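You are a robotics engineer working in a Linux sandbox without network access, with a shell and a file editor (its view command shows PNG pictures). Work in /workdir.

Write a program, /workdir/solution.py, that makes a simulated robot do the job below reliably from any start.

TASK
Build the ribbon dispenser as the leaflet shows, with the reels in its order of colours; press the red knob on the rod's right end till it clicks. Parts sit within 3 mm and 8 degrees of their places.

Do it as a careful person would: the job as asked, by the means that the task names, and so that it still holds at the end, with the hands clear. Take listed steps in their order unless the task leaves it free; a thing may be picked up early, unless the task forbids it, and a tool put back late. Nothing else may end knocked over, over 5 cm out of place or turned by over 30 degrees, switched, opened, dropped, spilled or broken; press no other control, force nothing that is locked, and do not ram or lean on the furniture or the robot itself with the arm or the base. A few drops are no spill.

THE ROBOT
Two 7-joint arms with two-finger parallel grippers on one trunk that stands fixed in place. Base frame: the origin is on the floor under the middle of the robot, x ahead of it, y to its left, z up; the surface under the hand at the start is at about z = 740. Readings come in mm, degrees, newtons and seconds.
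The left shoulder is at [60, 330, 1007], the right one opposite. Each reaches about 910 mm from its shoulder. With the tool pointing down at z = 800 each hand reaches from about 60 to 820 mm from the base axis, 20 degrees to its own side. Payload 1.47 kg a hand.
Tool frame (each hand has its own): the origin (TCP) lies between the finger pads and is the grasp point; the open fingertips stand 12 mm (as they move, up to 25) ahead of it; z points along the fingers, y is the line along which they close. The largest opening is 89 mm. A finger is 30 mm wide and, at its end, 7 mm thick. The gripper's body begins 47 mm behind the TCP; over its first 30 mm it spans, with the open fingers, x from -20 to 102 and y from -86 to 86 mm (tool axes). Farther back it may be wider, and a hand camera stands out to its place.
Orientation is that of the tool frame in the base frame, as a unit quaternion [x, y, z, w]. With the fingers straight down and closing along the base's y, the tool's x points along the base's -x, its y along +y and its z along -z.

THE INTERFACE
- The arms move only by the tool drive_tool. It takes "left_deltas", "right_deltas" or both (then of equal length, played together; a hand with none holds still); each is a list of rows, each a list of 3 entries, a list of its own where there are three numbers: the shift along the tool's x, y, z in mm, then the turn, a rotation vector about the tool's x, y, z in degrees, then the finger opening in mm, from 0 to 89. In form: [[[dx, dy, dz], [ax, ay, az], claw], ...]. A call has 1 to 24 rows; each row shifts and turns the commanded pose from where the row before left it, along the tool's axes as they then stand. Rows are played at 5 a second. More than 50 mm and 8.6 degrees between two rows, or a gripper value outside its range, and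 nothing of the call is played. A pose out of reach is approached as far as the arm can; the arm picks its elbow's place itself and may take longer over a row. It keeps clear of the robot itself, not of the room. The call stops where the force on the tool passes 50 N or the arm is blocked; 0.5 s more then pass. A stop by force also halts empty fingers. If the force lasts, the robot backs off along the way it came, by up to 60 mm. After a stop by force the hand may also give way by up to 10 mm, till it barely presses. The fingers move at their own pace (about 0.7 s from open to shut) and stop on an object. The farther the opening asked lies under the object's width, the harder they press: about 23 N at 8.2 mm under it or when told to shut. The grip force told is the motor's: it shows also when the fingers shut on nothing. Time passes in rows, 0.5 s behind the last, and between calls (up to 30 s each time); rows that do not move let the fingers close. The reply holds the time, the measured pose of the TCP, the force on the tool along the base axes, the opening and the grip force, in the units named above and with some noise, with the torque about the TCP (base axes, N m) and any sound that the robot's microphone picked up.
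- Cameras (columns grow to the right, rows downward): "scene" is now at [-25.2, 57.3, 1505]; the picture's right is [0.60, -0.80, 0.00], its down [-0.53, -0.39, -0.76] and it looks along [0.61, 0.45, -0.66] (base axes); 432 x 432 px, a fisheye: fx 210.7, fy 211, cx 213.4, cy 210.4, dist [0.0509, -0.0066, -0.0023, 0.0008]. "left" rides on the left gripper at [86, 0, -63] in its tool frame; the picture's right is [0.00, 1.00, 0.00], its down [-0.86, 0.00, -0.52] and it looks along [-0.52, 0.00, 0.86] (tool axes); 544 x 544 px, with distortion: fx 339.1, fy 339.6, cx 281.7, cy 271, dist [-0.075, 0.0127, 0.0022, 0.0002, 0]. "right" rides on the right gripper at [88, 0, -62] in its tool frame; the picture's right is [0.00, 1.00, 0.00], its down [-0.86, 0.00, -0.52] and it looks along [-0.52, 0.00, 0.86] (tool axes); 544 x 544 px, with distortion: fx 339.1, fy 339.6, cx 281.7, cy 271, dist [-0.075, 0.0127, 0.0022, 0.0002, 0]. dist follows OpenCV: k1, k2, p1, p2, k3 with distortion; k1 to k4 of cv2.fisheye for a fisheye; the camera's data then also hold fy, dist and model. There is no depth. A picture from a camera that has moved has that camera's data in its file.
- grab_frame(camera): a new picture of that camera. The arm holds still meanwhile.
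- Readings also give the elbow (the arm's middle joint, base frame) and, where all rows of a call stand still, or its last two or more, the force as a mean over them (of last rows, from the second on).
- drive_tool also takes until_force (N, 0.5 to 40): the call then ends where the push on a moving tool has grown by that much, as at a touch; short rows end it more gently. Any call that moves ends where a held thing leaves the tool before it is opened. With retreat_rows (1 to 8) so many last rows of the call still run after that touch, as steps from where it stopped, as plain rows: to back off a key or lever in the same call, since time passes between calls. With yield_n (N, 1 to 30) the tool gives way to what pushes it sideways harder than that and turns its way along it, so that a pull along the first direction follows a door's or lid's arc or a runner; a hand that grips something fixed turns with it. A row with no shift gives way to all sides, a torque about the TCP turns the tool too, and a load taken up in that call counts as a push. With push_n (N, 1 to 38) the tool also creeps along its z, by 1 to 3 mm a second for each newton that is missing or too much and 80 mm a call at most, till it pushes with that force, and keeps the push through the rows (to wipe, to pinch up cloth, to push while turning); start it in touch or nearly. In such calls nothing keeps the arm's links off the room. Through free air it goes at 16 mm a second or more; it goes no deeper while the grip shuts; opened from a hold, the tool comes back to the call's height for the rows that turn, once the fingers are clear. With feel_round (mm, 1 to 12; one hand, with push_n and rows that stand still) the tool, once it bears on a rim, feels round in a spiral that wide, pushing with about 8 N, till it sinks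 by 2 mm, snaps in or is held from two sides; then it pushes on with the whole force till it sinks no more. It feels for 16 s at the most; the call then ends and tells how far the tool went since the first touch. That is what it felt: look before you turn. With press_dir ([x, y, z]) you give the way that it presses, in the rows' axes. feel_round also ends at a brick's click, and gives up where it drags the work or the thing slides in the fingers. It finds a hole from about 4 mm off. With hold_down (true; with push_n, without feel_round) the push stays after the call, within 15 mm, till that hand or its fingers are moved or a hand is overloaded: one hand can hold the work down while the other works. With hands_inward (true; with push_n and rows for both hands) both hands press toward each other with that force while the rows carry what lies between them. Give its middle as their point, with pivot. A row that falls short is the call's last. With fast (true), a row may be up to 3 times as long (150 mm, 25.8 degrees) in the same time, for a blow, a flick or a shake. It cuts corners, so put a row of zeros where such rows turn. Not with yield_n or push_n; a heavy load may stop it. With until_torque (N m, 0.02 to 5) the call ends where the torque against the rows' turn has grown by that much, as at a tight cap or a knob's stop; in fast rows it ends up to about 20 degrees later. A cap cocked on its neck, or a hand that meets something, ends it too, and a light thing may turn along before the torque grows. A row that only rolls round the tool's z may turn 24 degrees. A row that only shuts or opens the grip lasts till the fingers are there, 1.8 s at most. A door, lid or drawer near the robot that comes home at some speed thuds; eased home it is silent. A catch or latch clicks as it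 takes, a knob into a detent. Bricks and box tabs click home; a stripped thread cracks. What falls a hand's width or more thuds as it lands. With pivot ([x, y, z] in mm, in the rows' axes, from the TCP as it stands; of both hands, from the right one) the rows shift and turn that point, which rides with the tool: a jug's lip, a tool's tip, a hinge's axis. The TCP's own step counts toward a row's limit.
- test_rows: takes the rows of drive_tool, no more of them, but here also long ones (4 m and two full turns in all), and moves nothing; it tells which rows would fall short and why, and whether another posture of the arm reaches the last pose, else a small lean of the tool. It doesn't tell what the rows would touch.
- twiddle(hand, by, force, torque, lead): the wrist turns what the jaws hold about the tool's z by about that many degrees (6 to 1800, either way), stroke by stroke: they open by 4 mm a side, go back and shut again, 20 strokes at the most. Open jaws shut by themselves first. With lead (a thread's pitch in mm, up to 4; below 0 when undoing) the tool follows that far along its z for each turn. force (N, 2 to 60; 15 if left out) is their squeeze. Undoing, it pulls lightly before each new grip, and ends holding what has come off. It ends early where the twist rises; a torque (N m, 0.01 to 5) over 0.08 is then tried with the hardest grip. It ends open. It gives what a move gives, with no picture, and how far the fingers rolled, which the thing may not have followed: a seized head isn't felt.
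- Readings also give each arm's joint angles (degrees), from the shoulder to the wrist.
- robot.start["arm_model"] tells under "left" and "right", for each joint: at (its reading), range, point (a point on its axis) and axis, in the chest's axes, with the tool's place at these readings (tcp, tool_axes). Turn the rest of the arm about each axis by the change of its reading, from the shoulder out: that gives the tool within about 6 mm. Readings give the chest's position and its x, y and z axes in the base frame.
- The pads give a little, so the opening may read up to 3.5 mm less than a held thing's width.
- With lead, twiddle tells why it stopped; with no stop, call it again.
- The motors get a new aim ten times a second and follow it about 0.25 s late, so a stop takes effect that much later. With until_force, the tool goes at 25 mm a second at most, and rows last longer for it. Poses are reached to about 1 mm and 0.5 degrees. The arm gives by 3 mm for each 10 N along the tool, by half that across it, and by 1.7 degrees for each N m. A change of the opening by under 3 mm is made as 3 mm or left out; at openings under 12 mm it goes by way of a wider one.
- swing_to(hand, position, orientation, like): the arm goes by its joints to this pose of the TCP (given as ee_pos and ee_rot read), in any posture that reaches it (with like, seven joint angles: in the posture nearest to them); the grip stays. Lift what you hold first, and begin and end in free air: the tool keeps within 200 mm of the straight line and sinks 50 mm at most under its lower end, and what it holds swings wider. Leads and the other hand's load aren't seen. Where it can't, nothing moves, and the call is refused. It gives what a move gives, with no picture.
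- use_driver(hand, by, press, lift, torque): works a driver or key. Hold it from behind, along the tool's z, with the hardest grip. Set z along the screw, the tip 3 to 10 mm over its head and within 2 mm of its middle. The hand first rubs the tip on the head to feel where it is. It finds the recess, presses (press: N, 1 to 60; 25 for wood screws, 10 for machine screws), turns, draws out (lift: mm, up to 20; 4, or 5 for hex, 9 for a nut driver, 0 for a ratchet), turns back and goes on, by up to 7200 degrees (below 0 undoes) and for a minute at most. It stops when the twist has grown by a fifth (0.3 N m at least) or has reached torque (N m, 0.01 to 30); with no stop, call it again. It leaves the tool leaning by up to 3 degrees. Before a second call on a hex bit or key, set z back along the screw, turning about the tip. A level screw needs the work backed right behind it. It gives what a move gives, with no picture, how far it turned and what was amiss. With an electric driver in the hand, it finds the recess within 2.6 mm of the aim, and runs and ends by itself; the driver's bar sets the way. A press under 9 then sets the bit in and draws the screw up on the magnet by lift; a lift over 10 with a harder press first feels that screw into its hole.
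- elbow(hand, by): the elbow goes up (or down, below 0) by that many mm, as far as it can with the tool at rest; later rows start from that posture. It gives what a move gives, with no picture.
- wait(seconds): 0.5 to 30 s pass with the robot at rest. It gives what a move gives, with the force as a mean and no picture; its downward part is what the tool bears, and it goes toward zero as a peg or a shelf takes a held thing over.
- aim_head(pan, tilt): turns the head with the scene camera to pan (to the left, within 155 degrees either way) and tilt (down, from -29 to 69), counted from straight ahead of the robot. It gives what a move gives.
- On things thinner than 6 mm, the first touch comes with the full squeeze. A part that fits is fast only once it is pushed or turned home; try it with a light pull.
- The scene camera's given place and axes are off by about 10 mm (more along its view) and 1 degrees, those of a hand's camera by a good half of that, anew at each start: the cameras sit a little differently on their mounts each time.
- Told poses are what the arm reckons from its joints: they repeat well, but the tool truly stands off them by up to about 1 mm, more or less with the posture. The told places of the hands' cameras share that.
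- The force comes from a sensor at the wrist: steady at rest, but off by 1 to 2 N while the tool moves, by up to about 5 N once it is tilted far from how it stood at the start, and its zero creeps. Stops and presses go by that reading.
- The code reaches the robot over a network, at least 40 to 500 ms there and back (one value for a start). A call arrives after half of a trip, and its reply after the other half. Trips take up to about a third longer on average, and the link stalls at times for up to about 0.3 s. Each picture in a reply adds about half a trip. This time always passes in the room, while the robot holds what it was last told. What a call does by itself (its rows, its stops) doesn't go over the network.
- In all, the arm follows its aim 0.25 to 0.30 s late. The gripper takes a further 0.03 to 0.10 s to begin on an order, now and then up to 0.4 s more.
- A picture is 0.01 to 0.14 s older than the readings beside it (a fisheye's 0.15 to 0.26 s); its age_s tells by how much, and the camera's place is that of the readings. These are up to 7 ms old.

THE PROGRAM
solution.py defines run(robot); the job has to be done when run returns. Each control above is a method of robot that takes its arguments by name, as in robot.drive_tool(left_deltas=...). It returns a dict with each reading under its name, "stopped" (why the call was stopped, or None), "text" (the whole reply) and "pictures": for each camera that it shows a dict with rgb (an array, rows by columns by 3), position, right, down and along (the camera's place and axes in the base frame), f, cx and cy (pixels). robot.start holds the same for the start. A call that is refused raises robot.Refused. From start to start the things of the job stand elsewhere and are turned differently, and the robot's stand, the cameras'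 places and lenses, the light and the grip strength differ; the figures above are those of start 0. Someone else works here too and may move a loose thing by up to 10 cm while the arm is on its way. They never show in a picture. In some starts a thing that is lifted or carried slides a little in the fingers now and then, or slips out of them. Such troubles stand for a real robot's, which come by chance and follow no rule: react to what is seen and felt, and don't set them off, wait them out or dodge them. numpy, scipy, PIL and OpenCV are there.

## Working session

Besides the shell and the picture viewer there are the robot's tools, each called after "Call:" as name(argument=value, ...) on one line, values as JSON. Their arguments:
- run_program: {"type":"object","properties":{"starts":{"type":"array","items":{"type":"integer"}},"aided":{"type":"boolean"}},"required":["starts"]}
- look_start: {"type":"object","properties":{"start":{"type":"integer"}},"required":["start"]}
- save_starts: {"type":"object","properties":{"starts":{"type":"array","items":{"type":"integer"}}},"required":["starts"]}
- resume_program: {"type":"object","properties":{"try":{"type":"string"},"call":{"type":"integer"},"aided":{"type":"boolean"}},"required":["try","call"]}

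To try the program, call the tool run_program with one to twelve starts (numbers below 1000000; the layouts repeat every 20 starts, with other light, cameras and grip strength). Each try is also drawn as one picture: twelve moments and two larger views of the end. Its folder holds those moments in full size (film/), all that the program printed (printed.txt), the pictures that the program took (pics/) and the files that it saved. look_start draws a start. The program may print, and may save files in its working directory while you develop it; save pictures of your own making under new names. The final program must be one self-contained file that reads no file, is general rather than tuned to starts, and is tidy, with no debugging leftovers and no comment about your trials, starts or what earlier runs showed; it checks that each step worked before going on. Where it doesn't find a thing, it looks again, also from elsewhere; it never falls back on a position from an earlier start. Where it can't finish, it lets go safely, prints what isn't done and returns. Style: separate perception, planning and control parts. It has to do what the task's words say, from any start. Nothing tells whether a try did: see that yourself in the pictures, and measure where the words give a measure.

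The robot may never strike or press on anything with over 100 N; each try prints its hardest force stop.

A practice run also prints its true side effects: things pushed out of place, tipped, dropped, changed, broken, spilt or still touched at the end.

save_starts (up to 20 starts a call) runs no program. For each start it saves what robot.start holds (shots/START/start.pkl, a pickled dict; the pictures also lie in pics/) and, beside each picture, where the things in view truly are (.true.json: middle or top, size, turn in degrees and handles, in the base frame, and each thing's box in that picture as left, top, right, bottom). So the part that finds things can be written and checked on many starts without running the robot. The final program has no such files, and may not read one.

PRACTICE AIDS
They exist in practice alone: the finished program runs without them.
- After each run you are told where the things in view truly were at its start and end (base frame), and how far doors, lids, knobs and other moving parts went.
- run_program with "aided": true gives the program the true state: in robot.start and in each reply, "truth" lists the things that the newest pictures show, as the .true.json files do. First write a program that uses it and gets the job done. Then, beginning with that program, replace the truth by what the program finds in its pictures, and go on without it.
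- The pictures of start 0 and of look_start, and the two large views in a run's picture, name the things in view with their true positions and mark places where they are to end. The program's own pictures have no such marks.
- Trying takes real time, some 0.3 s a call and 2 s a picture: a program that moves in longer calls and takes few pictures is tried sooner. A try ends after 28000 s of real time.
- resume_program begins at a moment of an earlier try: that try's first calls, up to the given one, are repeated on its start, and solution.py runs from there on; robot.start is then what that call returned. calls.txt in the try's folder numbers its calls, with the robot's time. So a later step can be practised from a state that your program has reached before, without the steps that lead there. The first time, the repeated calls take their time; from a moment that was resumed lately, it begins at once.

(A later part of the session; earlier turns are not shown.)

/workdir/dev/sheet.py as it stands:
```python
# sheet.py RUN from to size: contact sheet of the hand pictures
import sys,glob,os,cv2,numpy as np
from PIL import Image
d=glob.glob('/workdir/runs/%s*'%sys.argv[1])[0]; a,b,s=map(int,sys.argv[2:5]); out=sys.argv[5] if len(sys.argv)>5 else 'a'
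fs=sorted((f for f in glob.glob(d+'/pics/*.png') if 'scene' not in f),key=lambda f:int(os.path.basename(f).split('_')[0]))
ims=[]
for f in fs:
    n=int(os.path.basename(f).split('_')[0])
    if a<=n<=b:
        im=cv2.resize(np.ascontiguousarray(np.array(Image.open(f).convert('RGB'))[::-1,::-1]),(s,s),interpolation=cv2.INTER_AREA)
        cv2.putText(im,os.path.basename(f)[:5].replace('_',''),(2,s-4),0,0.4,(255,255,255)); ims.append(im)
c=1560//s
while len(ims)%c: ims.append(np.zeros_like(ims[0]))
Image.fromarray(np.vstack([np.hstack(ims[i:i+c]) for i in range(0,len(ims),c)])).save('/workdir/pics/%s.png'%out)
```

```bash
cd /workdir && cat src/g_job.py
```

```text
# ---------------------------------------------------------------------------
# The job
# ---------------------------------------------------------------------------

ATTEMPTS = 5
MISHAPS = 25
ASIDES = (0, 0, -25, 25, 0)                     # by how much a look is turned aside from try to try
HOVER = 70.0                                    # how far back a hand stops to look before it grips
TOOL_SLACK = (0.5, 0.5, 0.5, 0.12, 0.12, 0.12)  # how far a tool may stand off its reading
SURVEY = [("left", (520, 230), 440, 12, 17), ("right", (520, -120), 440, -3, 17),
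          ("left", (680, 260), 440, 15, 30), ("right", (680, -60), 400, 0, 30),
          ("left", (600, 520), 440, 25, 25), ("right", (450, -260), 300, -70, 15),
          ("left", (450, 330), 330, 60, 15), ("right", (450, 20), 320, -25, 15),
          ("right", (450, -200), 330, -40, 15), ("left", (480, 100), 280, 35, 25)]
PLATES = (("cheek", 5), ("cheek", 0), ("divider", 1), ("divider", 2), ("divider", 3), ("divider", 4))
ON_BOARD = {"reel": (1.5, 0.7, 0.5, 0, 2, 2), "divider": (0.5, 0.5, 0.5, 0.7, 2, 1),
            "cheek": (0.5, 0.5, 0.5, 0.7, 2, 1), "rod": (3, 0.7, 0.7, 0, 0.4, 0.4),
            "knob": (3, 0.7, 0.7, 0, 2, 2), "bar": (2, 0.7, 0.7, 0, 0.4, 0.4)}
# From a part's place on the board: where it waits to be gauged, from how far to the side it is watched there, the
# height from which it is lowered, and the shifts by which it is tried till it goes in.
PLATE_APPROACH = ((0, 0, 46), 70, 12.5, ((0, 0), (0, -0.7), (0, 0.7), (0.6, 0), (-0.6, 0), (0, -1.4), (0, 1.4),
                                         (0.7, 0.7), (-0.7, -0.7), (0.7, -0.7), (-0.7, 0.7)))
APPROACH = {"cheek": PLATE_APPROACH, "divider": PLATE_APPROACH,
            "reel": ((0, 0, 51), 0, 45, ((0, 0), (1.2, 0), (-1.2, 0), (2.4, 0), (-2.4, 0))),
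            "bar": ((0, -22, 45), 88, 13, ((0, 0), (0, -0.7), (0, 0.7), (0, -1.4), (0, 1.4)))}
OFFSETS = ((0, 0), (0, 0), (1.2, 0), (-1.2, 0), (0, 1.2), (0, -1.2))    # by which the rod and the knob are tried
# What it costs if this hand places a kind of part, and what handing a part on costs.
HANDEDNESS = {"cheek": {"right": 0, "left": 15}, "divider": {"right": 0, "left": 15}, "reel": {"left": 0, "right": 15},
              "rod": {"left": 0}, "knob": {"right": 0}, "bar": {"left": 0, "right": 0}}
HANDING_ON = 28
BOARD_FRONT = Box([-92, -45, BOARD_TOP], [92, 0, BOARD_TOP]).lattice(15.0)
# Shut fingers behind the rod's head and behind the knob.
BACKSTOP = holds((-ROD_HALF - FINGER_HALF, 0, 0), (14,), 0, (0,))[0][1]
PUSHER = holds((KNOB_HALF + FINGER_HALF, 0, 0), (14,), 0, (180,))[0][1]


class Trouble(Exception):
    """Something that the robot can't put right."""


class Stuck(Trouble):
    """A hand finds no way to a pose."""

    def __init__(self, hand):
        super().__init__(f"the {hand} hand can't get to where it is needed")
        self.hand = hand


class Lost(Exception):
    """A part is not where it ought to be, or can't be got there as it is held."""

    def __init__(self, part):
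        super().__init__(f"the {part.kind} is astray")
        self.part = part


class Job:
    def __init__(self, robot):
        self.arms, self.scene = Arms(robot), Scene()
        self.planner = Planner(self.scene, self.arms)
        self.tools, self.latest, self.hold = {}, {}, {}
        self.order, self.site, self.clicked, self.shoves = None, None, False, 0

    @property
    def board(self):
        return self.scene.the("board")

    # Moving and looking

    def travel(self, hand, goal, opening, anyhow=False):
        """Takes a hand to the goal if the way is clear and in reach, or else anyhow. Tells whether it got there."""
        poses, short = self.planner.route(hand, goal, opening)
        if not poses or not anyhow and (short > 0 or not self.arms.can_play(hand, poses)):
            return False
        self.arms.claw[hand] = opening
        amiss = self.arms.play(hand, poses + poses[-1:])
        if amiss:
            self.arms.glide(hand, [raised(self.arms.aim[hand], 30)])
        self.arms.raise_elbow(hand)
        return not amiss

    def get_to(self, hand, goal, opening):
        """The same, but the other hand makes room if it has to."""
        if self.travel(hand, goal, opening):
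            return True
        self.retire(OTHER[hand], goal)
        return self.travel(hand, goal, opening, anyhow=True)

    def move(self, hand, goal, opening=None):
        """The same, and if need be by way of its place of rest."""
        for attempt in range(3):
            if self.get_to(hand, goal, self.arms.claw[hand] if opening is None else opening):
                return
            if attempt < 2:
                self.retire(hand)
        raise Stuck(hand)

    def retire(self, hand, *others):
        """Takes a hand out of the way of the other, and of these poses that it is to go to."""
        arms, rest = self.arms, self.planner.rest(hand, [self.arms.aim[OTHER[hand]], *others])
        arms.play(hand, self.planner.route(hand, rest, arms.claw[hand])[0])
        arms.raise_elbow(hand)
        if arms.awry(hand):
            arms.glide(hand, [raised(arms.aim[hand], rest[2, 3] + 30 - arms.aim[hand][2, 3])])
            if arms.aim[hand][2, 3] > rest[2, 3] - 30:
                arms.swing(hand, raised(rest, 30))

    def stand(self):
        """The chains of links that lead to the tools as they now stand."""
        for hand in HANDS:
            if hand not in self.tools or sum(apart(self.tools[hand][0].pose, self.arms.pose(hand))) > 0.4:
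                self.tools[hand] = [Link(self.arms.pose(hand)), Link(np.eye(4), TOOL_SLACK)]
        return dict(self.tools)

    def look(self, *hands):
        openings = {hand: self.arms.width(hand) for hand in HANDS}
        for hand in hands:
            self.latest[hand] = View(self.arms.picture(hand), hand, self.scene.mounts[hand], self.scene.lenses[hand],
                                     self.stand(), openings)
        return [self.latest[hand] for hand in hands]

    def watch(self, hand, points, yaw, pitch, distance=260):
        """Looks at the points, toward about this yaw."""
        wishes = [(abs(a) / 15 + abs(b) / 10 + c / 30, distance + c, yaw + a, pitch + b)
                  for a in range(-45, 46, 15) for b in (-20, -10, 0, 8) for c in (0, 30, 60, 100)]
        for tool in itertools.islice(self.planner.vantages(hand, self.latest[hand], points, wishes), 15):
            if self.travel(hand, tool, OPEN):
                break
        return self.look(hand)

    def watch_board(self, hand, points, yaw, pitch):
        """The same, with the points and the yaw given in the board's frame."""
        return self.watch(hand, carry(self.board.pose(), points), yaw + yaw_of(self.board.pose()), pitch)

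    def look_round(self, spot):
        """Looks at a spot on the table from four sides."""
        spot = np.r_[spot[:2], self.scene.height]
        points, views = spot + Box([-60, -60, 0], [60, 60, 0]).lattice(30.0), []
        for hand in HANDS:
            self.retire(OTHER[hand])
            for side in (130, 55):
                views += self.watch(hand, points, bearing(hand, shift(*spot)) + SIDE[hand] * side, 28, 280)
        return views

    def look_over(self, aside=(0, 0), hands=HANDS):
        """Looks over the whole table."""
        views = []
        for hand, spot, *where in SURVEY:
            if hand in hands:
                self.get_to(hand, looking_at([*np.add(spot, aside), self.scene.height], *where), OPEN)
                views += self.look(hand)
        return views

    def survey(self):
        """Finds the cameras' places, the things, and the order of the colours; if need be from other places."""
        for aside in ((0, 0), (35, -45), (-30, 45)):
            missing = self.scene.take_stock(self.look_over(aside))
            self.order = None if missing else self.scene.read_order()
            if self.order:
                return
        raise Trouble(f"the {missing} is not to be seen" if missing else "the leaflet can't be read")

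    def search(self, carrier):
        """Looks over the table for the board or a holder that is no longer where it was. Tells whether it is found."""
        spot, views = carrier.pose()[:3, 3], []
        free = [hand for hand in HANDS if not self.planner.held_by(hand)]
        hand = max(free, key=lambda hand: SIDE[hand] * spot[1])
        self.retire(OTHER[hand])
        for side in (0, 70, -70, None):
            if side is None:
                views += self.look_over(hands=free)
            else:
                toward = bearing(hand, shift(*spot)) + SIDE[hand] * 25
                self.get_to(hand, looking_at(spot + [0, side, 0], 380, toward, 18), OPEN)
                views += self.look(hand)
            if self.scene.find(views, carrier.kind):
                if self.scene.follow(self.scene.best_views(views, carrier, 3), carrier):
                    return True
        if carrier is self.board:
            raise Trouble("the board is not to be seen")
        return False

    def recover(self, part):
        """Finds a thing that has fallen or is not where it was thought to be. If it is still held, it is set down."""
        scene = self.scene
        if part.parent in HANDS:
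            self.set_down(part.parent)
        spot = last_seen = carry(part.pose(), part.shape.middle)
        part.put(scene.table, shift(*spot[:2]) @ turn(z=yaw_of(part.pose())), ON_TABLE)
        if part is self.board:
            return self.search(part)
        for attempt in range(4):
            views = self.look_round(spot)
            self.check_carriers(views, spot)
            if scene.seek(views, part, spot, 60):
                return
            if attempt % 2 == 0:
                scene.seek(views + self.look_over((30 * attempt, 0)), part, last_seen, 220)
            spot = carry(part.pose(), part.shape.middle)
        raise Trouble(f"the {part.kind} is not to be seen")

    def check_carriers(self, views, spot):
        """Makes sure of where the board and the holders near a spot stand."""
        for carrier in self.scene.all_of("board", *SEATS):
            near = carrier.shape.hull.at(carrier.pose()).gap(np.r_[spot[:2], self.scene.height]) < 50
            if near and not self.scene.follow(self.scene.best_views(views, carrier, 2), carrier):
                self.search(carrier)

    # Taking and putting

    def take(self, hand, part, choose):
        """Grips a thing and lifts it. choose gives the grip, the turn of the thing and the hold on it."""
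        arms = self.arms
        for attempt in range(ATTEMPTS):
            grip, way, hold = choose()
            if grip is None:
                raise Lost(part) if attempt else Trouble(f"the {part.kind} lies where it can't be gripped")
            tool = part.pose() @ way @ hold
            if self.reach(hand, part, way @ hold, grip.opening, wary=attempt % 2 == 0):
                start, unladen = arms.aim[hand], arms.force(hand)[2]
                if arms.grip(hand, grip.width):
                    seat = part.parent, part.link.pose, part.link.spread
                    part.put(hand, inverse(hold), grip.play)
                    self.hold[hand] = hold
                    if self.draw_out(hand, unladen - grip.weight):
                        if part is not self.board:
                            arms.glide(hand, [raised(arms.aim[hand], 16)], step=8)
                        self.planner.balked.clear()
                        return grip
                    arms.glide(hand, [start], step=3)
                    part.put(*seat)
                arms.set_claw(hand, grip.opening)
                arms.glide(hand, [backed(arms.aim[hand], 50)])
            if attempt or part.parent is self.scene.table:
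                self.planner.balked.append(tool)
        raise Lost(part)

    def reach(self, hand, part, hold, opening, wary):
        """Brings the open fingers to a hold on a thing, looking on the way whether it stays. Tells whether it got
        there. If it is not wary, it goes on also where the fingers keep it from seeing the thing."""
        arms, scene = self.arms, self.scene
        carrier = part if part is self.board else part.parent
        seated = carrier in scene.things
        tool = part.pose(self.stand()) @ hold
        try:
            self.move(hand, backed(tool, HOVER), OPEN)
        except Stuck:
            return False
        for back, leeway in ((self.planner.standoff(part, hold, opening), 12), (3, 5), (0, 3)):
            views, planned, first = self.look(*(HANDS if part.in_hand() else [hand])), tool, back > 3
            if seated and not scene.follow(views, carrier) and first:
                if self.search(carrier):
                    return False
                raise Lost(part)
            if part.in_hand() and first:
                scene.swung(views, part)
            if scene.sees(views, part):
                if part.kind == "knob" and first:
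                    scene.tell_bore([self.latest[hand]], part)
                tool = part.pose(self.stand()) @ hold
            elif first and not part.in_hand():
                raise Lost(part)
            elif first or wary:
                break
            if np.dot(apart(tool, planned), (1, 0.4)) > leeway:
                break
            arms.claw[hand] = opening
            if back:
                blocked = arms.feel(hand, backed(tool, back), step=10)
            else:
                arms.trim(hand, tool, -3 * tool[:3, 2], within=0.5)
                blocked = arms.feel(hand, tool)
                if not blocked:
                    return True
            if blocked:
                break
        arms.glide(hand, [backed(planned, HOVER)])
        return False

    def hand_on(self, giver, opening, part, handovers):
        """Passes a part to the other hand, which takes it as it is needed for its place."""
        arms, taker, grip = self.arms, OTHER[giver], GRIPS[part.kind]
        for attempt, rank in enumerate((0, 0, 1, 2, 3, 4)):
            meetings = self.planner.meetings(giver, opening, part, handovers)
            if len(meetings) <= rank:
                break
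            tool, way, hold = meetings[rank]
            self.retire(taker)
            if not (self.get_to(giver, tool, 0)
                    and self.travel(taker, backed(tool @ part.link.pose @ way @ hold, HOVER), OPEN)
                    and self.reach(taker, part, way @ hold, grip.opening, wary=attempt < 2)):
                continue
            if arms.grip(taker, grip.width):
                part.put(taker, inverse(hold), grip.play)
                self.hold[taker] = hold
                arms.set_claw(giver, opening)
                arms.glide(giver, [backed(arms.aim[giver], 60)], step=12)
                return self.retire(giver)
            arms.set_claw(taker, grip.opening)
            arms.glide(taker, [backed(arms.aim[taker], HOVER)])
        raise Lost(part)

    def shove(self, part):
        """Wipes a part that lies too near to something into the open."""
< truncated lines 307-370 >
...    for yaw in (70, 110, None):
            if not self.scene.follow(views, self.board):
                self.search(self.board)
            elif self.scene.sees(views, part) and self.in_place(part, place):
                return
            if yaw:
                self.retire(OTHER[hand])
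                views = self.watch_board(hand, carry(place, part.shape.core), yaw, 35)
        raise Lost(part)

    def in_place(self, part, place):
        """Whether a part is within 3 mm and 8 degrees of a place. Along the rod, the plates keep a reel near enough;
        and till the click, rod and knob may stand out a little."""
        along = 5 if part.kind == "reel" else 14 if part.kind in ("rod", "knob") and not self.clicked else 3
        for way in GRIPS[part.kind].ways:
            miss = untwist(inverse(self.board.pose() @ place @ way) @ part.pose())
            if np.linalg.norm(miss[:3] / [along, 3, 3]) < 1 and np.linalg.norm(miss[3:]) < 8:
                return True
        return False

    def done(self, part, place):
        """Whether a part is on the board at this place. One that has fallen into it counts."""
        if part.parent is self.scene.table and self.in_place(part, place):
            seen = inverse(self.board.pose()) @ part.pose()
            nearest = min(place @ GRIPS[part.kind].ways, key=lambda pose: apart(pose, seen)[1])
            part.put(self.board, nearest, ON_BOARD[part.kind])
        return part.parent is self.board and apart(part.link.pose, place)[0] < PITCH / 2

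    def board_stays(self, hand, before):
        """Tells from a new picture whether the board still stands where it did."""
        return self.scene.follow(self.look(hand), self.board) and apart(before, self.board.pose())[0] < 3.5

    def set_board(self):
        """Turns the board's front to the robot, at a site that leaves room for both hands."""
        board, grip, planner = self.board, GRIPS["board"], self.planner
        if self.site is not None and sum(apart(self.site, board.pose())) < 20:
            return
        site = self.site = planner.site()
        if sum(apart(site, board.pose())) < 1:
            return
        body, boxes = hand_skin(grip.opening), planner.fixtures([board])
        hand, hold = min(((hand, hold) for hand in HANDS for _, hold in grip.holds), key=lambda option: sum(
            planner.best_way(option[0], pose, grip.ways, option[1], body, boxes)[0] for pose in (board.pose(), site)))
        self.take(hand, board, lambda: (grip, np.eye(4), hold))
        self.move(hand, raised(site, 20) @ hold)
        self.arms.feel(hand, raised(site, -4) @ hold, force=4, step=4)
        self.let_go(hand, board, self.scene.table, inverse(self.scene.table.pose()) @ site, ON_TABLE)
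        self.move(hand, backed(site @ hold, HOVER + 30), OPEN)
        if not self.scene.follow(self.look(hand), board):
            self.search(board)

    def fetch(self, part, place):
        """Gets a part into a hand, by way of the other if need be. Returns the hand, and the place as it suits that."""
        planner, hands = self.planner, HANDEDNESS[part.kind]
        for hand in filter(self.arms.awry, HANDS):
            self.retire(hand)
        if part.parent.kind in SEATS:
            self.scene.reseat(part.parent)

        @functools.cache
        def handovers(taker):
            return planner.handovers(taker, part, place) if taker in hands and part.kind != "knob" else []

        def grasp(hand, direct, bound=HOPELESS):
            if direct:
                return planner.direct(hand, part, place, bound)
            return planner.rescue(hand, part, handovers(OTHER[hand]), bound)

        plans = sorted([(price, hand, True) for hand, price in hands.items()]
                       + [(HANDING_ON + hands.get(OTHER[hand], 40) / 5, hand, False) for hand in HANDS])
        least, (extra, hand, direct) = HOPELESS, plans[0]
        for price, *how in plans:
            if price < least:
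                cost, grip, _, _ = grasp(*how, least - price)
                if grip:
                    least, extra, (hand, direct) = price + cost, price, how
        if least - extra > CRAMPED and part.parent is self.scene.table and self.shoves < 5:
            self.shove(part)
            raise Lost(part)
        self.shoves = 0
        grip = self.take(hand, part, lambda: grasp(hand, direct)[1:])
        if not direct:
            self.hand_on(hand, grip.release, part, handovers(OTHER[hand]))
            hand = OTHER[hand]
        return hand, place @ planner.place_way(hand, part, place, self.hold[hand])[1]

    def lower_in(self, part, place):
        """Takes a part and lowers it into its place on the board."""
        waiting, side, gate, offsets = APPROACH[part.kind]
        hand, place = self.fetch(part, place)
        waiting = shift(*waiting) @ place
        points = np.vstack([carry(waiting, part.shape.core[:60]), carry(place, part.shape.core[:20])])
        for aside in ASIDES:
            tool_for = self.bring(hand, part, waiting, points, 90 + side * SIDE[hand] + aside)
            before = self.board.pose()
            tools = [tool_for(shift(x + self.leaning(part, place), y) @ place) for x, y in offsets]
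            self.arms.feel(hand, tool_for(waiting))
            if self.peck(hand, tools, gate) and self.board_stays(OTHER[hand], before):
                self.let_go(hand, part, self.board, place, ON_BOARD[part.kind])
                return self.confirm(OTHER[hand], part)
            self.arms.glide(hand, [raised(self.arms.aim[hand], gate), raised(tool_for(waiting), 20)], step=8)
        raise Lost(part)

    def peck(self, hand, tools, gate):
        """Comes gently down to each of these poses in turn, from the gate's height. Tells whether one was reached."""
        for tool in tools:
            self.arms.feel(hand, raised(tool, gate), raised(tool, -3), step=3.5)
            short = self.arms.pose(hand)[2, 3] - tool[2, 3]
            if short < 2 or short > gate:
                return short < 2
        return False

    def leaning(self, part, place):
        """How far along the board the tops of the plates on both sides of a reel's place lean."""
        tops = [carry(plate.link.pose, [0, 0, 50])[0] - place[0, 3] for plate in self.scene.load(self.board)
                if plate.kind in ("cheek", "divider") and abs(plate.link.pose[0, 3] - place[0, 3]) < PITCH]
        return np.clip(np.mean(tops), -1.2, 1.2) if part.kind == "reel" else 0.0

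    # The steps of the leaflet

    def set_plates(self):
        """Sets the cheeks, then the dividers. While the board's middle is free, it can be put back if it was moved."""
        for kind, slot in PLATES:
            if not any(self.done(part, SLOTS[slot]) for part in self.scene.all_of(kind)):
                if len(self.scene.load(self.board)) < 3:
                    self.set_board()
                spare = [part for part in self.scene.all_of(kind) if part.parent is not self.board]
                self.lower_in(min(spare, key=lambda part: (part.parent is not self.scene.table, part.pose()[0, 3])),
                              SLOTS[slot])

    def set_reels(self):
        for reel, bay in zip(self.order, BAYS):
            if not self.done(reel, bay):
                self.lower_in(reel, bay)

    def thread_rod(self):
        """Pushes the rod in from the left while the other hand watches that the board stays."""
        arms, rod = self.arms, self.scene.the("rod")
        if self.done(rod, ROD_PLACE):
            return
        self.inspect()
        place, shaft = self.fetch(rod, ROD_PLACE)[1], ROD_HALF - ROD_NECK
        waiting = shift(-shaft - 12) @ place
        points = carry(waiting, np.linspace(0, 100, 30)[:, None] * [1, 0, 0] + [0, 0, 5])
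        for y, z in OFFSETS:
            tool_for, target = self.bring("left", rod, waiting, points, 90), shift(0, y, z) @ place
            tip, along = carry(rod.link.pose, [ROD_HALF, 0, 0]), self.board.pose()[:3, 0]
            arms.feel("left", tool_for(waiting))
            arms.trim("left", tool_for(shift(-shaft - 3) @ target), -3 * along, 0.5, tip)
            self.watch_board("right", BOARD_FRONT, 90, 50)
            if self.push_rod([tool_for(shift(-out) @ target) for out in (163, 132, 101, 70, 39, 8, 0)]):
                out = (tool_for(target) - arms.pose("left"))[:3, 3] @ along
                self.let_go("left", rod, self.board, shift(-out) @ place, ON_BOARD["rod"])
                return self.confirm("right", rod)
            arms.glide("left", [tool_for(waiting)], step=8)
        raise Lost(rod)

    def push_rod(self, strokes):
        """Goes from pose to pose, each a plate farther. Tells whether the rod went in and not the board along."""
        self.scene.follow(self.look("right"), self.board)
        start = self.board.pose()
        for tool in strokes[:-1]:
            self.arms.feel("left", tool, step=6)
            if not self.board_stays("right", start) or apart(tool, self.arms.pose("left"))[0] > 3:
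                return False
        for _ in range(3):
            self.arms.feel("left", strokes[-1], force=3, step=3)
            if apart(strokes[-1], self.arms.pose("left"))[0] < 2.5:
                break
        return True

    def set_knob(self):
        """Slides the knob over the rod's tip, while the other hand's shut fingers back the rod's head."""
        arms, rod, knob = self.arms, self.scene.the("rod"), self.scene.the("knob")
        if self.done(knob, KNOB_PLACE):
            return
        place = self.fetch(knob, KNOB_PLACE)[1]
        waiting = shift(50, 0, 10) @ place
        points = carry(waiting, circle(-KNOB_HALF - 1, 8)[::4])
        for y, z in OFFSETS:
            tool_for = self.bring("right", knob, waiting, points, 30)
            tip = carry(rod.link.pose, [ROD_HALF, 0, 0])
            target = shift(0, y + tip[1] - place[1, 3], z + tip[2] - place[2, 3]) @ place
            arms.feel("right", tool_for(shift(24) @ target))
            self.close_in("left", ROD_PLACE @ BACKSTOP)
            arms.trim("right", tool_for(shift(18) @ target), 3 * self.board.pose()[:3, 0], 0.6)
            arms.feel("right", tool_for(shift(2.5) @ target), force=6, step=2)
            if apart(tool_for(target), arms.pose("right"))[0] < 6:
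                arms.set_claw("right", GRIPS["knob"].release)
                knob.put(self.board, shift(2) @ place, ON_BOARD["knob"])
                arms.glide("right", [tool_for(shift(32) @ place)], step=10)
                return
            arms.glide("right", [tool_for(shift(30) @ target)], step=5)
            self.draw_back("left")
        raise Lost(knob)

    def close_in(self, hand, pose):
        """Brings the shut fingers from outside to a pose at the board's end."""
        tool, outside = (self.board.pose() @ shift(-SIDE[hand] * out) @ pose for out in (0, 12))
        if sum(apart(outside, self.arms.aim[hand])) > 30:
            self.move(hand, raised(outside, 45), 0)
        self.arms.set_claw(hand, 0)
        self.arms.feel(hand, outside, tool, force=6, step=4)

    def draw_back(self, hand):
        outside = shift(*-SIDE[hand] * 10 * self.board.pose()[:3, 0]) @ self.arms.aim[hand]
        self.arms.glide(hand, [outside, raised(outside, 50)], step=12)

    def press_knob(self):
        """Presses the knob home between the shut fingers of both hands, till it clicks."""
        rod, knob = self.scene.the("rod"), self.scene.the("knob")
        for _ in range(3):
            if self.clicked:
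                return
            snaps = self.arms.snaps
            self.close_in("left", ROD_PLACE @ BACKSTOP)
            self.close_in("right", shift(2) @ KNOB_PLACE @ PUSHER)
            self.arms.squeeze()
            self.clicked = self.arms.snaps > snaps
            for hand in HANDS:
                self.draw_back(hand)
            rod.put(self.board, ROD_PLACE, ON_BOARD["rod"])
            knob.put(self.board, KNOB_PLACE, ON_BOARD["knob"])
            self.watch_board("right", carry(KNOB_PLACE, knob.shape.core), 110, 35)
            self.confirm("right", knob)
        if not self.clicked:
            raise Trouble("the knob does not click")

    def set_bar(self):
        if not self.done(self.scene.the("bar"), BAR_PLACE):
            self.lower_in(self.scene.the("bar"), BAR_PLACE)

    def inspect(self):
        """Looks at the dispenser from both sides, and makes sure that each part is in its place."""
        scene, views, parts = self.scene, [], self.scene.load(self.board)
        for hand in HANDS:
            self.retire(OTHER[hand])
            views += self.watch_board(hand, BOARD_FRONT + 30 * UP, 90 + SIDE[hand] * 35, 40)
        if not scene.follow(views, self.board):
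            self.search(self.board)
        for part in parts:
            place = min(ALL_PLACES[part.kind], key=lambda place: apart(place, part.link.pose)[0])
            if not self.in_place(part, place) or part.colour and not scene.has_its_colour(views, part):
                if self.clicked and part.kind != "bar":
                    raise Trouble(f"a {part.kind} is not in its place")
                raise Lost(part)

    # The whole

    def build(self):
        """Goes through the steps. After a mishap the lost thing is sought, and what is left is taken up again."""
        self.survey()
        lost = None
        for _ in range(MISHAPS):
            try:
                if lost:
                    self.recover(lost)
                for step in (self.set_plates, self.set_reels, self.thread_rod, self.set_knob, self.press_knob,
                             self.set_bar, self.inspect):
                    step()
                return
            except (Slipped, Stuck) as mishap:
                lost, reason = self.planner.held_by(mishap.hand) or self.planner.held_by(OTHER[mishap.hand]), mishap
            except Lost as mishap:
                lost, reason = mishap.part, mishap
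        raise Trouble(f"too much has gone wrong, and now {reason}")

    def leave(self):
        """Sets down what the hands still hold, and takes them out of the way."""
        for step, hands in ((self.set_down, filter(self.planner.held_by, HANDS)), (self.retire, HANDS)):
            for hand in hands:
                with contextlib.suppress(Slipped, self.arms.robot.Refused):
                    step(hand)

    def undone(self):
        """Words for what is not yet on the board."""
        if not self.order:
            return ["everything"]
        wanted = {kind: len(places) for kind, places in ALL_PLACES.items()}
        for part in self.scene.load(self.board):
            wanted[part.kind] -= 1
        words = [f"{count} x {kind}" for kind, count in wanted.items() if count]
        return words if self.clicked else words + ["the knob's click"]


def run(robot):
    job = Job(robot)
    try:
        job.build()
    except Exception as trouble:
        print(f"Stopped: {trouble}. Not done: {', '.join(job.undone()) or 'nothing else'}.")
    job.leave()
```

```bash
cd /workdir && sed -n 300,375p src/g_job.py && cat src/f_control.py
```

```text
                return self.retire(giver)
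            arms.set_claw(taker, grip.opening)
            arms.glide(taker, [backed(arms.aim[taker], HOVER)])
        raise Lost(part)

    def shove(self, part):
        """Wipes a part that lies too near to something into the open."""
        arms, (hand, start, move) = self.arms, self.planner.shove(part)
        self.move(hand, raised(start, 25), 0)
        arms.feel(hand, raised(start, -20), force=2.5, step=4)
        arms.glide(hand, [arms.aim[hand], shift(*move) @ arms.aim[hand]], step=5, push_n=3)
        arms.glide(hand, [raised(arms.aim[hand], 40)], step=10)
        part.put(part.parent, shift(*0.7 * move) @ part.link.pose, LOOSE)
        self.shoves += 1

    def draw_out(self, hand, least_force):
        """Lifts a gripped thing. Stops and says so if it is too heavy, because its holder comes along."""
        for rise in (8, 14):
            self.arms.wiggle(hand, rise * UP, 6)
            if self.arms.force(hand)[2] < least_force - 0.45:
                return False
        return True

    def let_go(self, hand, part, parent, pose, spread):
        self.arms.set_claw(hand, GRIPS[part.kind].release)
        part.put(parent, pose, spread)
        self.arms.glide(hand, [backed(self.arms.aim[hand], 50)], step=12)

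    def set_down(self, hand):
        """Lays what a hand still holds on bare table, and lifts the hand from where the thing has left it."""
        arms, part = self.arms, self.planner.held_by(hand)
        if arms.holding.pop(hand, None):
            self.retire(OTHER[hand])
            self.get_to(hand, raised(self.planner.clear_spot(hand), 30), 0)
            arms.feel(hand, raised(arms.aim[hand], self.scene.height + 10 - arms.aim[hand][2, 3]), force=3, step=4)
            arms.set_claw(hand, min(arms.width(hand) + 12, OPEN))
        part.put(self.scene.table, inverse(self.scene.table.pose()) @ part.pose(self.stand()), LOOSE)
        arms.glide(hand, [backed(arms.aim[hand], 50)], step=12)

    def gauge(self, hand, part, points, yaw):
        """Measures board and held part with both cameras, the free one looking from about this side. Returns what turns
        a wished pose of the part on the board into the tool's pose, or None if they were not both seen."""
        views = self.watch_board(OTHER[hand], points, yaw, 55) + self.look(hand)
        if not self.scene.follow(views, self.board):
            self.search(self.board)
            return None
        if not self.scene.gauge(views, part):
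            return None
        self.scene.settle(views, [self.board, part] + self.scene.load(self.board), ((2, 2),))
        tools = views[0].tools
        for _, slack in tools.values():
            slack.mean = slack.pose
        tail = inverse(part.pose(tools)) @ tools[hand][0].pose
        return lambda pose: self.board.pose() @ pose @ tail

    def bring(self, hand, part, waiting, points, yaw):
        """Holds a part at a pose on the board and gauges it there, with these points of the board in view."""
        for aside in ASIDES:
            tool = self.board.pose() @ waiting @ inverse(part.link.pose)
            if apart(tool, self.arms.aim[hand])[0] > 15:
                self.move(hand, raised(tool, 18))
            self.arms.feel(hand, tool)
            tool_for = self.gauge(hand, part, points, yaw + aside)
            if tool_for and apart(tool_for(waiting), self.arms.aim[hand])[0] < 15:
                return tool_for
        raise Lost(part)

    def confirm(self, hand, part):
        """Makes sure that a part is seen where it was put."""
        views, place = self.look(hand), part.link.mean
        for yaw in (70, 110, None):
            if not self.scene.follow(views, self.board):
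                self.search(self.board)
            elif self.scene.sees(views, part) and self.in_place(part, place):
                return
            if yaw:


# ---------------------------------------------------------------------------
# Control: driving the arms
# ---------------------------------------------------------------------------

class Slipped(Exception):
    """What a hand held is no longer between its fingers."""

    def __init__(self, hand):
        super().__init__(f"something slipped from the {hand} hand")
        self.hand = hand


class Arms:
    """Drives the hands by poses in the base frame, and keeps count of what they were last told."""

    def __init__(self, robot):
        self.robot, self.reading = robot, robot.start
        self.aim = {hand: self.pose(hand) for hand in HANDS}
        self.claw = {hand: self.width(hand) for hand in HANDS}
        self.holding = {}       # for each hand that holds something, how wide that is
        self.snaps = 0          # how many snaps and clicks have been heard

    def pose(self, hand):
        pose = shift(*self.reading[hand + "_ee_pos"])
        pose[:3, :3] = Rotation.from_quat(self.reading[hand + "_ee_rot"]).as_matrix()
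        return pose

    def width(self, hand):
        return float(self.reading[hand + "_gripper_width"])

    def force(self, hand):
        return np.array(self.reading.get(hand + "_mean force", self.reading[hand + "_force"]), float)

    def wound(self, hand):
        """The winding of the pose aimed at, on the side of the stops where the last joint is."""
        wound, joint = winding(hand, self.aim[hand]), self.reading[hand + "_joint angles"][6] + 180
        return wound + 360 * np.round((joint - wound) / 360)

    def rows(self, hand, leg):
        steps = [untwist(inverse(a) @ b) for a, b in zip(leg, leg[1:])]
        return {hand + "_deltas": [[step[:3].tolist(), step[3:].tolist(), float(self.claw[hand])] for step in steps]}

    def can_play(self, hand, poses):
        """Asks the robot whether the poses are in reach."""
        leg = [self.aim[hand]] + poses[::-int(np.ceil(len(poses) / 24))][::-1]
        return "fall short" not in self.robot.test_rows(**self.rows(hand, leg))["text"]

    def elbow_off(self, hand):
        """How far an elbow has strayed from the highest place that it could take."""
        return high_elbow(hand, self.aim[hand]) - self.reading[hand + "_elbow"]

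    def raise_elbow(self, hand):
        if np.linalg.norm(self.elbow_off(hand)) > 70:
            self.reading = self.robot.elbow(hand=hand, by=float(np.clip(self.elbow_off(hand)[2] + 10, 10, 400)))
            self.check_holds()

    def awry(self, hand):
        """Whether an arm has got into a posture that leaves it little room: wrist turned over, or elbow down."""
        return abs(self.reading[hand + "_joint angles"][4]) > 110 or np.linalg.norm(self.elbow_off(hand)) > 200

    def swing(self, hand, pose):
        """Goes by the joints to a pose, in the arm's usual posture, if the robot finds a way."""
        like = [-SIDE[hand] * bearing(hand, pose), 0, 0, 110, 0, 60, winding(hand, pose) - 180]
        with contextlib.suppress(self.robot.Refused):
            self.reading = self.robot.swing_to(hand=hand, position=pose[:3, 3].tolist(), like=np.array(like).tolist(),
                                               orientation=Rotation.from_matrix(pose[:3, :3]).as_quat().tolist())
            self.aim[hand] = self.pose(hand)
            self.check_holds()

    def drive(self, legs, **options):
        """One call, in which each hand that is named goes from pose to pose."""
        for hand, leg in legs.items():
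            options.update(self.rows(hand, leg))
            self.aim[hand] = leg[-1]
        self.reading = self.robot.drive_tool(**options)
        heard = [line for line in self.reading["text"].lower().splitlines() if "heard" in line]
        self.snaps += any("snap" in line or "click" in line for line in heard)
        for hand in HANDS:
            if hand not in legs and self.reading["stopped"] and apart(self.aim[hand], self.pose(hand))[0] > 1.2:
                self.aim[hand] = self.pose(hand)

    def play(self, hand, poses, **options):
        """Plays the poses as rows, and lets the readings correct the aim. Returns what was amiss, or None."""
        for first in range(0, len(poses), 24):
            leg = [self.aim[hand]] + poses[first:first + 24]
            self.drive({hand: leg}, **options)
            if self.reading["stopped"]:
                passed = [blend(a, b, share) for a, b in zip(leg, leg[1:]) for share in np.linspace(0, 1, 21)]
                self.aim[hand] = min(passed, key=lambda pose: sum(apart(pose, self.pose(hand))))
                break
        self.check_holds()
        distance, angle = apart(self.aim[hand], self.pose(hand))
        if np.linalg.norm(self.force(hand)) > 7:
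            return self.reading["stopped"] or "the hand bears on something"
        if distance > 4 or angle > 2:
            self.aim[hand] = self.pose(hand)
            return self.reading["stopped"] or "the pose is out of reach"
        self.aim[hand] = blend(self.aim[hand], self.pose(hand), 0.7)
        return self.reading["stopped"]

    def check_holds(self):
        for hand, width in self.holding.items():
            if self.width(hand) < width - 3.5:
                del self.holding[hand]
                raise Slipped(hand)

    def glide(self, hand, goals, step=25.0, **options):
        """Goes straight through the goals."""
        return self.play(hand, track(hand, self.aim[hand], self.wound(hand), goals, step), **options)

    def feel(self, hand, *goals, force=4.0, step=5.0):
        """Goes slowly through the goals, till the hand meets something."""
        return self.glide(hand, goals, step, until_force=force)

    def squeeze(self):
        """Presses the hands toward each other, ever harder till something snaps, and parts them again."""
        snaps, between = self.snaps, self.pose("left")[:3, 3] - self.pose("right")[:3, 3]
        for force in (10, 15, 20, 25, 30, 36):
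            self.drive({hand: [self.aim[hand]] * 7 for hand in HANDS}, push_n=force, hands_inward=True,
                       pivot=(between / 2 @ self.pose("right")[:3, :3]).tolist())
            if self.snaps > snaps:
                break
        spans = np.r_[np.linspace(0, 0.7 * force + 8, 9), 0.7 * force + 8]
        self.drive({hand: [shift(*SIDE[hand] * span * unit(between)) @ self.aim[hand] for span in spans]
                    for hand in HANDS})
        self.aim = {hand: self.pose(hand) for hand in HANDS}

    def trim(self, hand, goal, back, within=0.35, point=(0, 0, 0)):
        """Lines a point of the tool up with the goal, each time coming from the side that back points to."""
        for _ in range(4):
            miss = carry(goal, point) - carry(self.pose(hand), point)
            if np.linalg.norm(np.cross(miss, unit(back))) < within and apart(goal, self.pose(hand))[1] < within + 0.2:
                return
            if self.play(hand, [shift(*back) @ goal, goal], until_force=10):
                return

    def wiggle(self, hand, way, steps):
        """Moves by some steps along the way, swaying a little so that nothing that is drawn out stays jammed."""
        start = self.aim[hand]
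        sway = [0.5, 0.5, -0.5, -0.5] * steps
        poses = [shift(*way * (i + 1) / steps) @ start @ shift(sway[i], sway[i]) for i in range(steps)]
        return self.play(hand, poses + [shift(*way) @ start] * 4)

    def set_claw(self, hand, opening):
        self.claw[hand] = opening
        self.holding.pop(hand, None)
        self.play(hand, [self.aim[hand]] * 3)

    def grip(self, hand, width):
        """Shuts the fingers. Tells whether they hold something of this width."""
        self.set_claw(hand, 0)
        if -4 < self.width(hand) - width < 2.5:
            self.holding[hand] = self.width(hand)
        return hand in self.holding

    def picture(self, hand):
        return self.robot.grab_frame(camera=hand)["pictures"][hand]
```

```bash
cd /workdir && python3 dev/t25.py 032 033 034; python3 dev/sheet.py 035_start177 40 999 120 a; python3 dev/sheet.py 035_start178 40 999 104 b; python3 dev/sheet.py 035_start176 40 999 120 c; grep -n "bar" src/b_models.py src/e_planning.py src/d_scene.py
```

```text
130 l true 1.2 seen 1.0 toolerr 1.1 [-0.22  0.    1.17 -0.    0.09  0.02] agree  0.60 0.70 pecks 1
131 l true -0.4 seen -0.6 toolerr -0.3 [-0.19  0.09 -0.23  0.   -0.46 -0.2 ] agree  0.58 0.59 pecks 1
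132 l true -0.2 seen -0.4 toolerr -0.4 [ 0.06 -0.08  1.41  0.    0.26 -0.1 ] agree  0.56 0.65 pecks 1
133 r true -1.3 seen -1.3 toolerr -1.3 [-1.08  0.07  0.98  0.    1.22  0.07] agree  0.60 0.68 pecks 1
134 l true 1.6 seen 1.1 toolerr 0.7 [ 0.25  0.05  0.13  0.    0.24 -0.07] agree  0.59 0.49 pecks 1
135 l true 1.5 seen 0.6 toolerr 0.3 [ 0.   -0.03  1.69  0.    0.23 -0.12] agree  0.61 0.68 pecks 1
136 l true 0.2 seen 0.8 toolerr 0.0 [-0.91 -0.03  0.5  -0.   -0.13 -0.17] agree  0.68 0.56 pecks 1
137 r true -0.7 seen -0.3 toolerr -0.1 [-0.11  0.15 -0.73 -0.    0.44  0.09] agree  0.60 0.51 pecks 1
138 l true 0.5 seen 1.3 toolerr 0.4 [ 0.91 -0.04  2.66  0.    0.24 -0.08] agree  0.43 0.66 pecks 1
139 r true -1.2 seen -1.6 toolerr -0.7 [-0.1   0.05 -0.01  0.    0.7   0.04] agree  0.73 0.51 pecks 1
140 r true -0.0 seen -0.1 toolerr 0.0 [-0.11 -0.02  0.28  0.    0.24  0.2 ] agree  0.78 0.53 pecks 1
141 l true 2.1 seen 1.7 toolerr 1.5 [-0.03 -0.03  2.67  0.   -1.   -0.16] agree  0.62 0.65 pecks 1
142 l true 0.6 seen 1.1 toolerr 0.7 [-0.33 -0.05 -0.46  0.    0.02 -0.24] agree  0.57 0.45 pecks 1
143 r true -0.6 seen -0.3 toolerr -0.0 [ 0.56  0.08  0.51 -0.    0.38 -0.  ] agree  0.68 0.53 pecks 1
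144 r true -1.4 seen -1.3 toolerr -0.8 [ 0.8  -0.05  1.22 -0.   -0.1   0.06] agree  0.69 0.66 pecks 1
145 r true -1.7 seen -1.1 toolerr -0.9 [ 0.12  0.02  1.83 -0.   -0.21  0.12] agree  0.76 0.59 pecks 1
146 r true -1.4 seen -0.7 toolerr -0.2 [-0.05  0.09  0.64 -0.    0.55  0.11] agree  0.63 0.60 pecks 1
147 l true 0.6 seen 0.8 toolerr 0.3 [-0.27 -0.04  1.36 -0.    0.62 -0.19] agree  0.45 0.74 pecks 1
148 r true -0.8 seen -0.6 toolerr -0.5 [ 0.17 -0.01 -0.65  0.    0.19  0.11] agree  0.67 0.53 pecks 1
149 r true -0.5 seen -0.1 toolerr 0.3 [ 0.08 -0.03 -0.43  0.    0.64  0.02] agree  0.75 0.57 pecks 1
150 l true 1.6 seen 0.7 toolerr 0.6 [ 0.08 -0.06  2.62  0.    0.01 -0.09] agree  0.42 0.72 pecks 1
151 l true -0.4 seen -0.5 toolerr -0.7 [-0.18 -0.05  1.22 -0.    0.44  0.04] agree  0.65 0.47 pecks 1
152 l true 0.2 seen 0.5 toolerr 0.1 [ 0.18 -0.02  0.2   0.    0.48 -0.11] agree  0.59 0.61 pecks 1
153 r true -0.8 seen -0.5 toolerr 0.4 [-0.57  0.03  1.58 -0.    0.65  0.01] agree  0.59 0.71 pecks 1
154 l true 1.6 seen 1.9 toolerr 0.8 [ 0.35 -0.1  -0.74 -0.   -0.39 -0.04] agree  0.70 0.44 pecks 1
155 l true 0.9 seen 0.5 toolerr 0.5 [ 0.22 -0.1   0.29  0.    0.3  -0.01] agree  0.75 0.59 pecks 1
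156 l true 1.8 seen 1.0 toolerr 0.9 [ 0.65 -0.11  0.63  0.    1.05 -0.07] agree  0.55 0.53 pecks 1
157 l true 0.5 seen 0.4 toolerr 0.1 [-0.28 -0.02  0.46  0.    0.44 -0.15] agree  0.65 0.63 pecks 1
158 l true 1.0 seen 1.1 toolerr 0.2 [-0.05 -0.06  0.65  0.    0.   -0.04] agree  0.55 0.52 pecks 1
159 r true -1.6 seen -0.7 toolerr -0.1 [ 0.75  0.07 -2.17 -0.    0.71 -0.02] agree  0.61 0.44 pecks 1
160 r true -1.4 seen -1.7 toolerr -1.0 [-0.28  0.15 -0.78  0.   -0.25 -0.14] agree  0.79 0.66 pecks 1
161 l true 1.2 seen 0.6 toolerr 0.6 [ 0.24  0.02  0.54  0.   -0.74 -0.05] agree  0.50 0.62 pecks 1
162 l true 1.3 seen 0.7 toolerr 0.4 [-0.41 -0.05  1.77 -0.   -0.03 -0.12] agree  0.62 0.70 pecks 1
163 r true -1.4 seen 2.2 toolerr -1.1 [-0.06 -0.02 -0.36  0.   -0.19 -0.1 ] agree  0.68 0.48 pecks 1
164 r true -0.6 seen -0.6 toolerr -0.0 [ 0.37 -0.03  0.7  -0.   -0.17  0.13] agree  0.62 0.65 pecks 1
165 r true 0.2 seen -0.2 toolerr 0.2 [ 0.31  0.07 -0.29 -0.    0.25  0.04] agree  0.80 0.49 pecks 1
[0.05 0.15] [1.11 0.97] 0.7568836551939894
src/b_models.py:209:def bar_shape():
src/b_models.py:236:    "bar": bar_shape(),
src/b_models.py:246:    "rod holder": [(("rod",), shift(-2, 32, 24)), (("knob",), shift(0, 0, 19)), (("bar",), shift(0, -32, 24))],
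src/b_models.py:251:    """Where the parts belong on the board: the slots and the bays from left to right, then rod, knob and bar."""
src/b_models.py:260:              "bar": [BAR_PLACE]}
src/e_planning.py:161:    "bar": Grip(22, 8, 13, BAR_HOLDS, ROLLED_EITHER_END, (3, 0.2, 3, 0, 3, 0.5), 0.6),
src/e_planning.py:179:    "bar": [((x, 0, 0), RADIAL, 8, (4.5, 1.8), 0) for x in (-64, 64)],
src/e_planning.py:275:        if part.kind == "bar":
src/e_planning.py:335:            return 10 * (not self.scene.bare((middle + move)[None] * [1, 1, 0] + self.scene.height * UP)[0])
src/e_planning.py:367:        """The tool's pose for setting down what it holds on bare table, where both hands can get at it. A round thing
src/e_planning.py:386:                    + 30 * (1 - self.scene.bare(around + spot).mean()))
src/e_planning.py:494:            if (self.scene.bare(spots) | (board.shape.hull.at(here).gap(spots) < 12)).mean() > 0.93:
src/d_scene.py:12:           "knob": (2, 1, 0.5, 0, 2, 4), "bar": (5, 0.7, 0.5, 0, 0.4, 0.5)}
src/d_scene.py:17:LEAST_AGREEMENT = {"board": 0.4, "cheek": 0.33, "divider": 0.33, "reel": 0.25, "rod": 0.18, "knob": 0.2, "bar": 0.25}
src/d_scene.py:82:             for part, pose in seats if part not in ("rod", "bar")]
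src/d_scene.py:327:            elif part.kind == "bar":
src/d_scene.py:567:    def bare(self, points):
src/d_scene.py:568:        """Whether one of the first views showed bare wood at these points on the table."""
```

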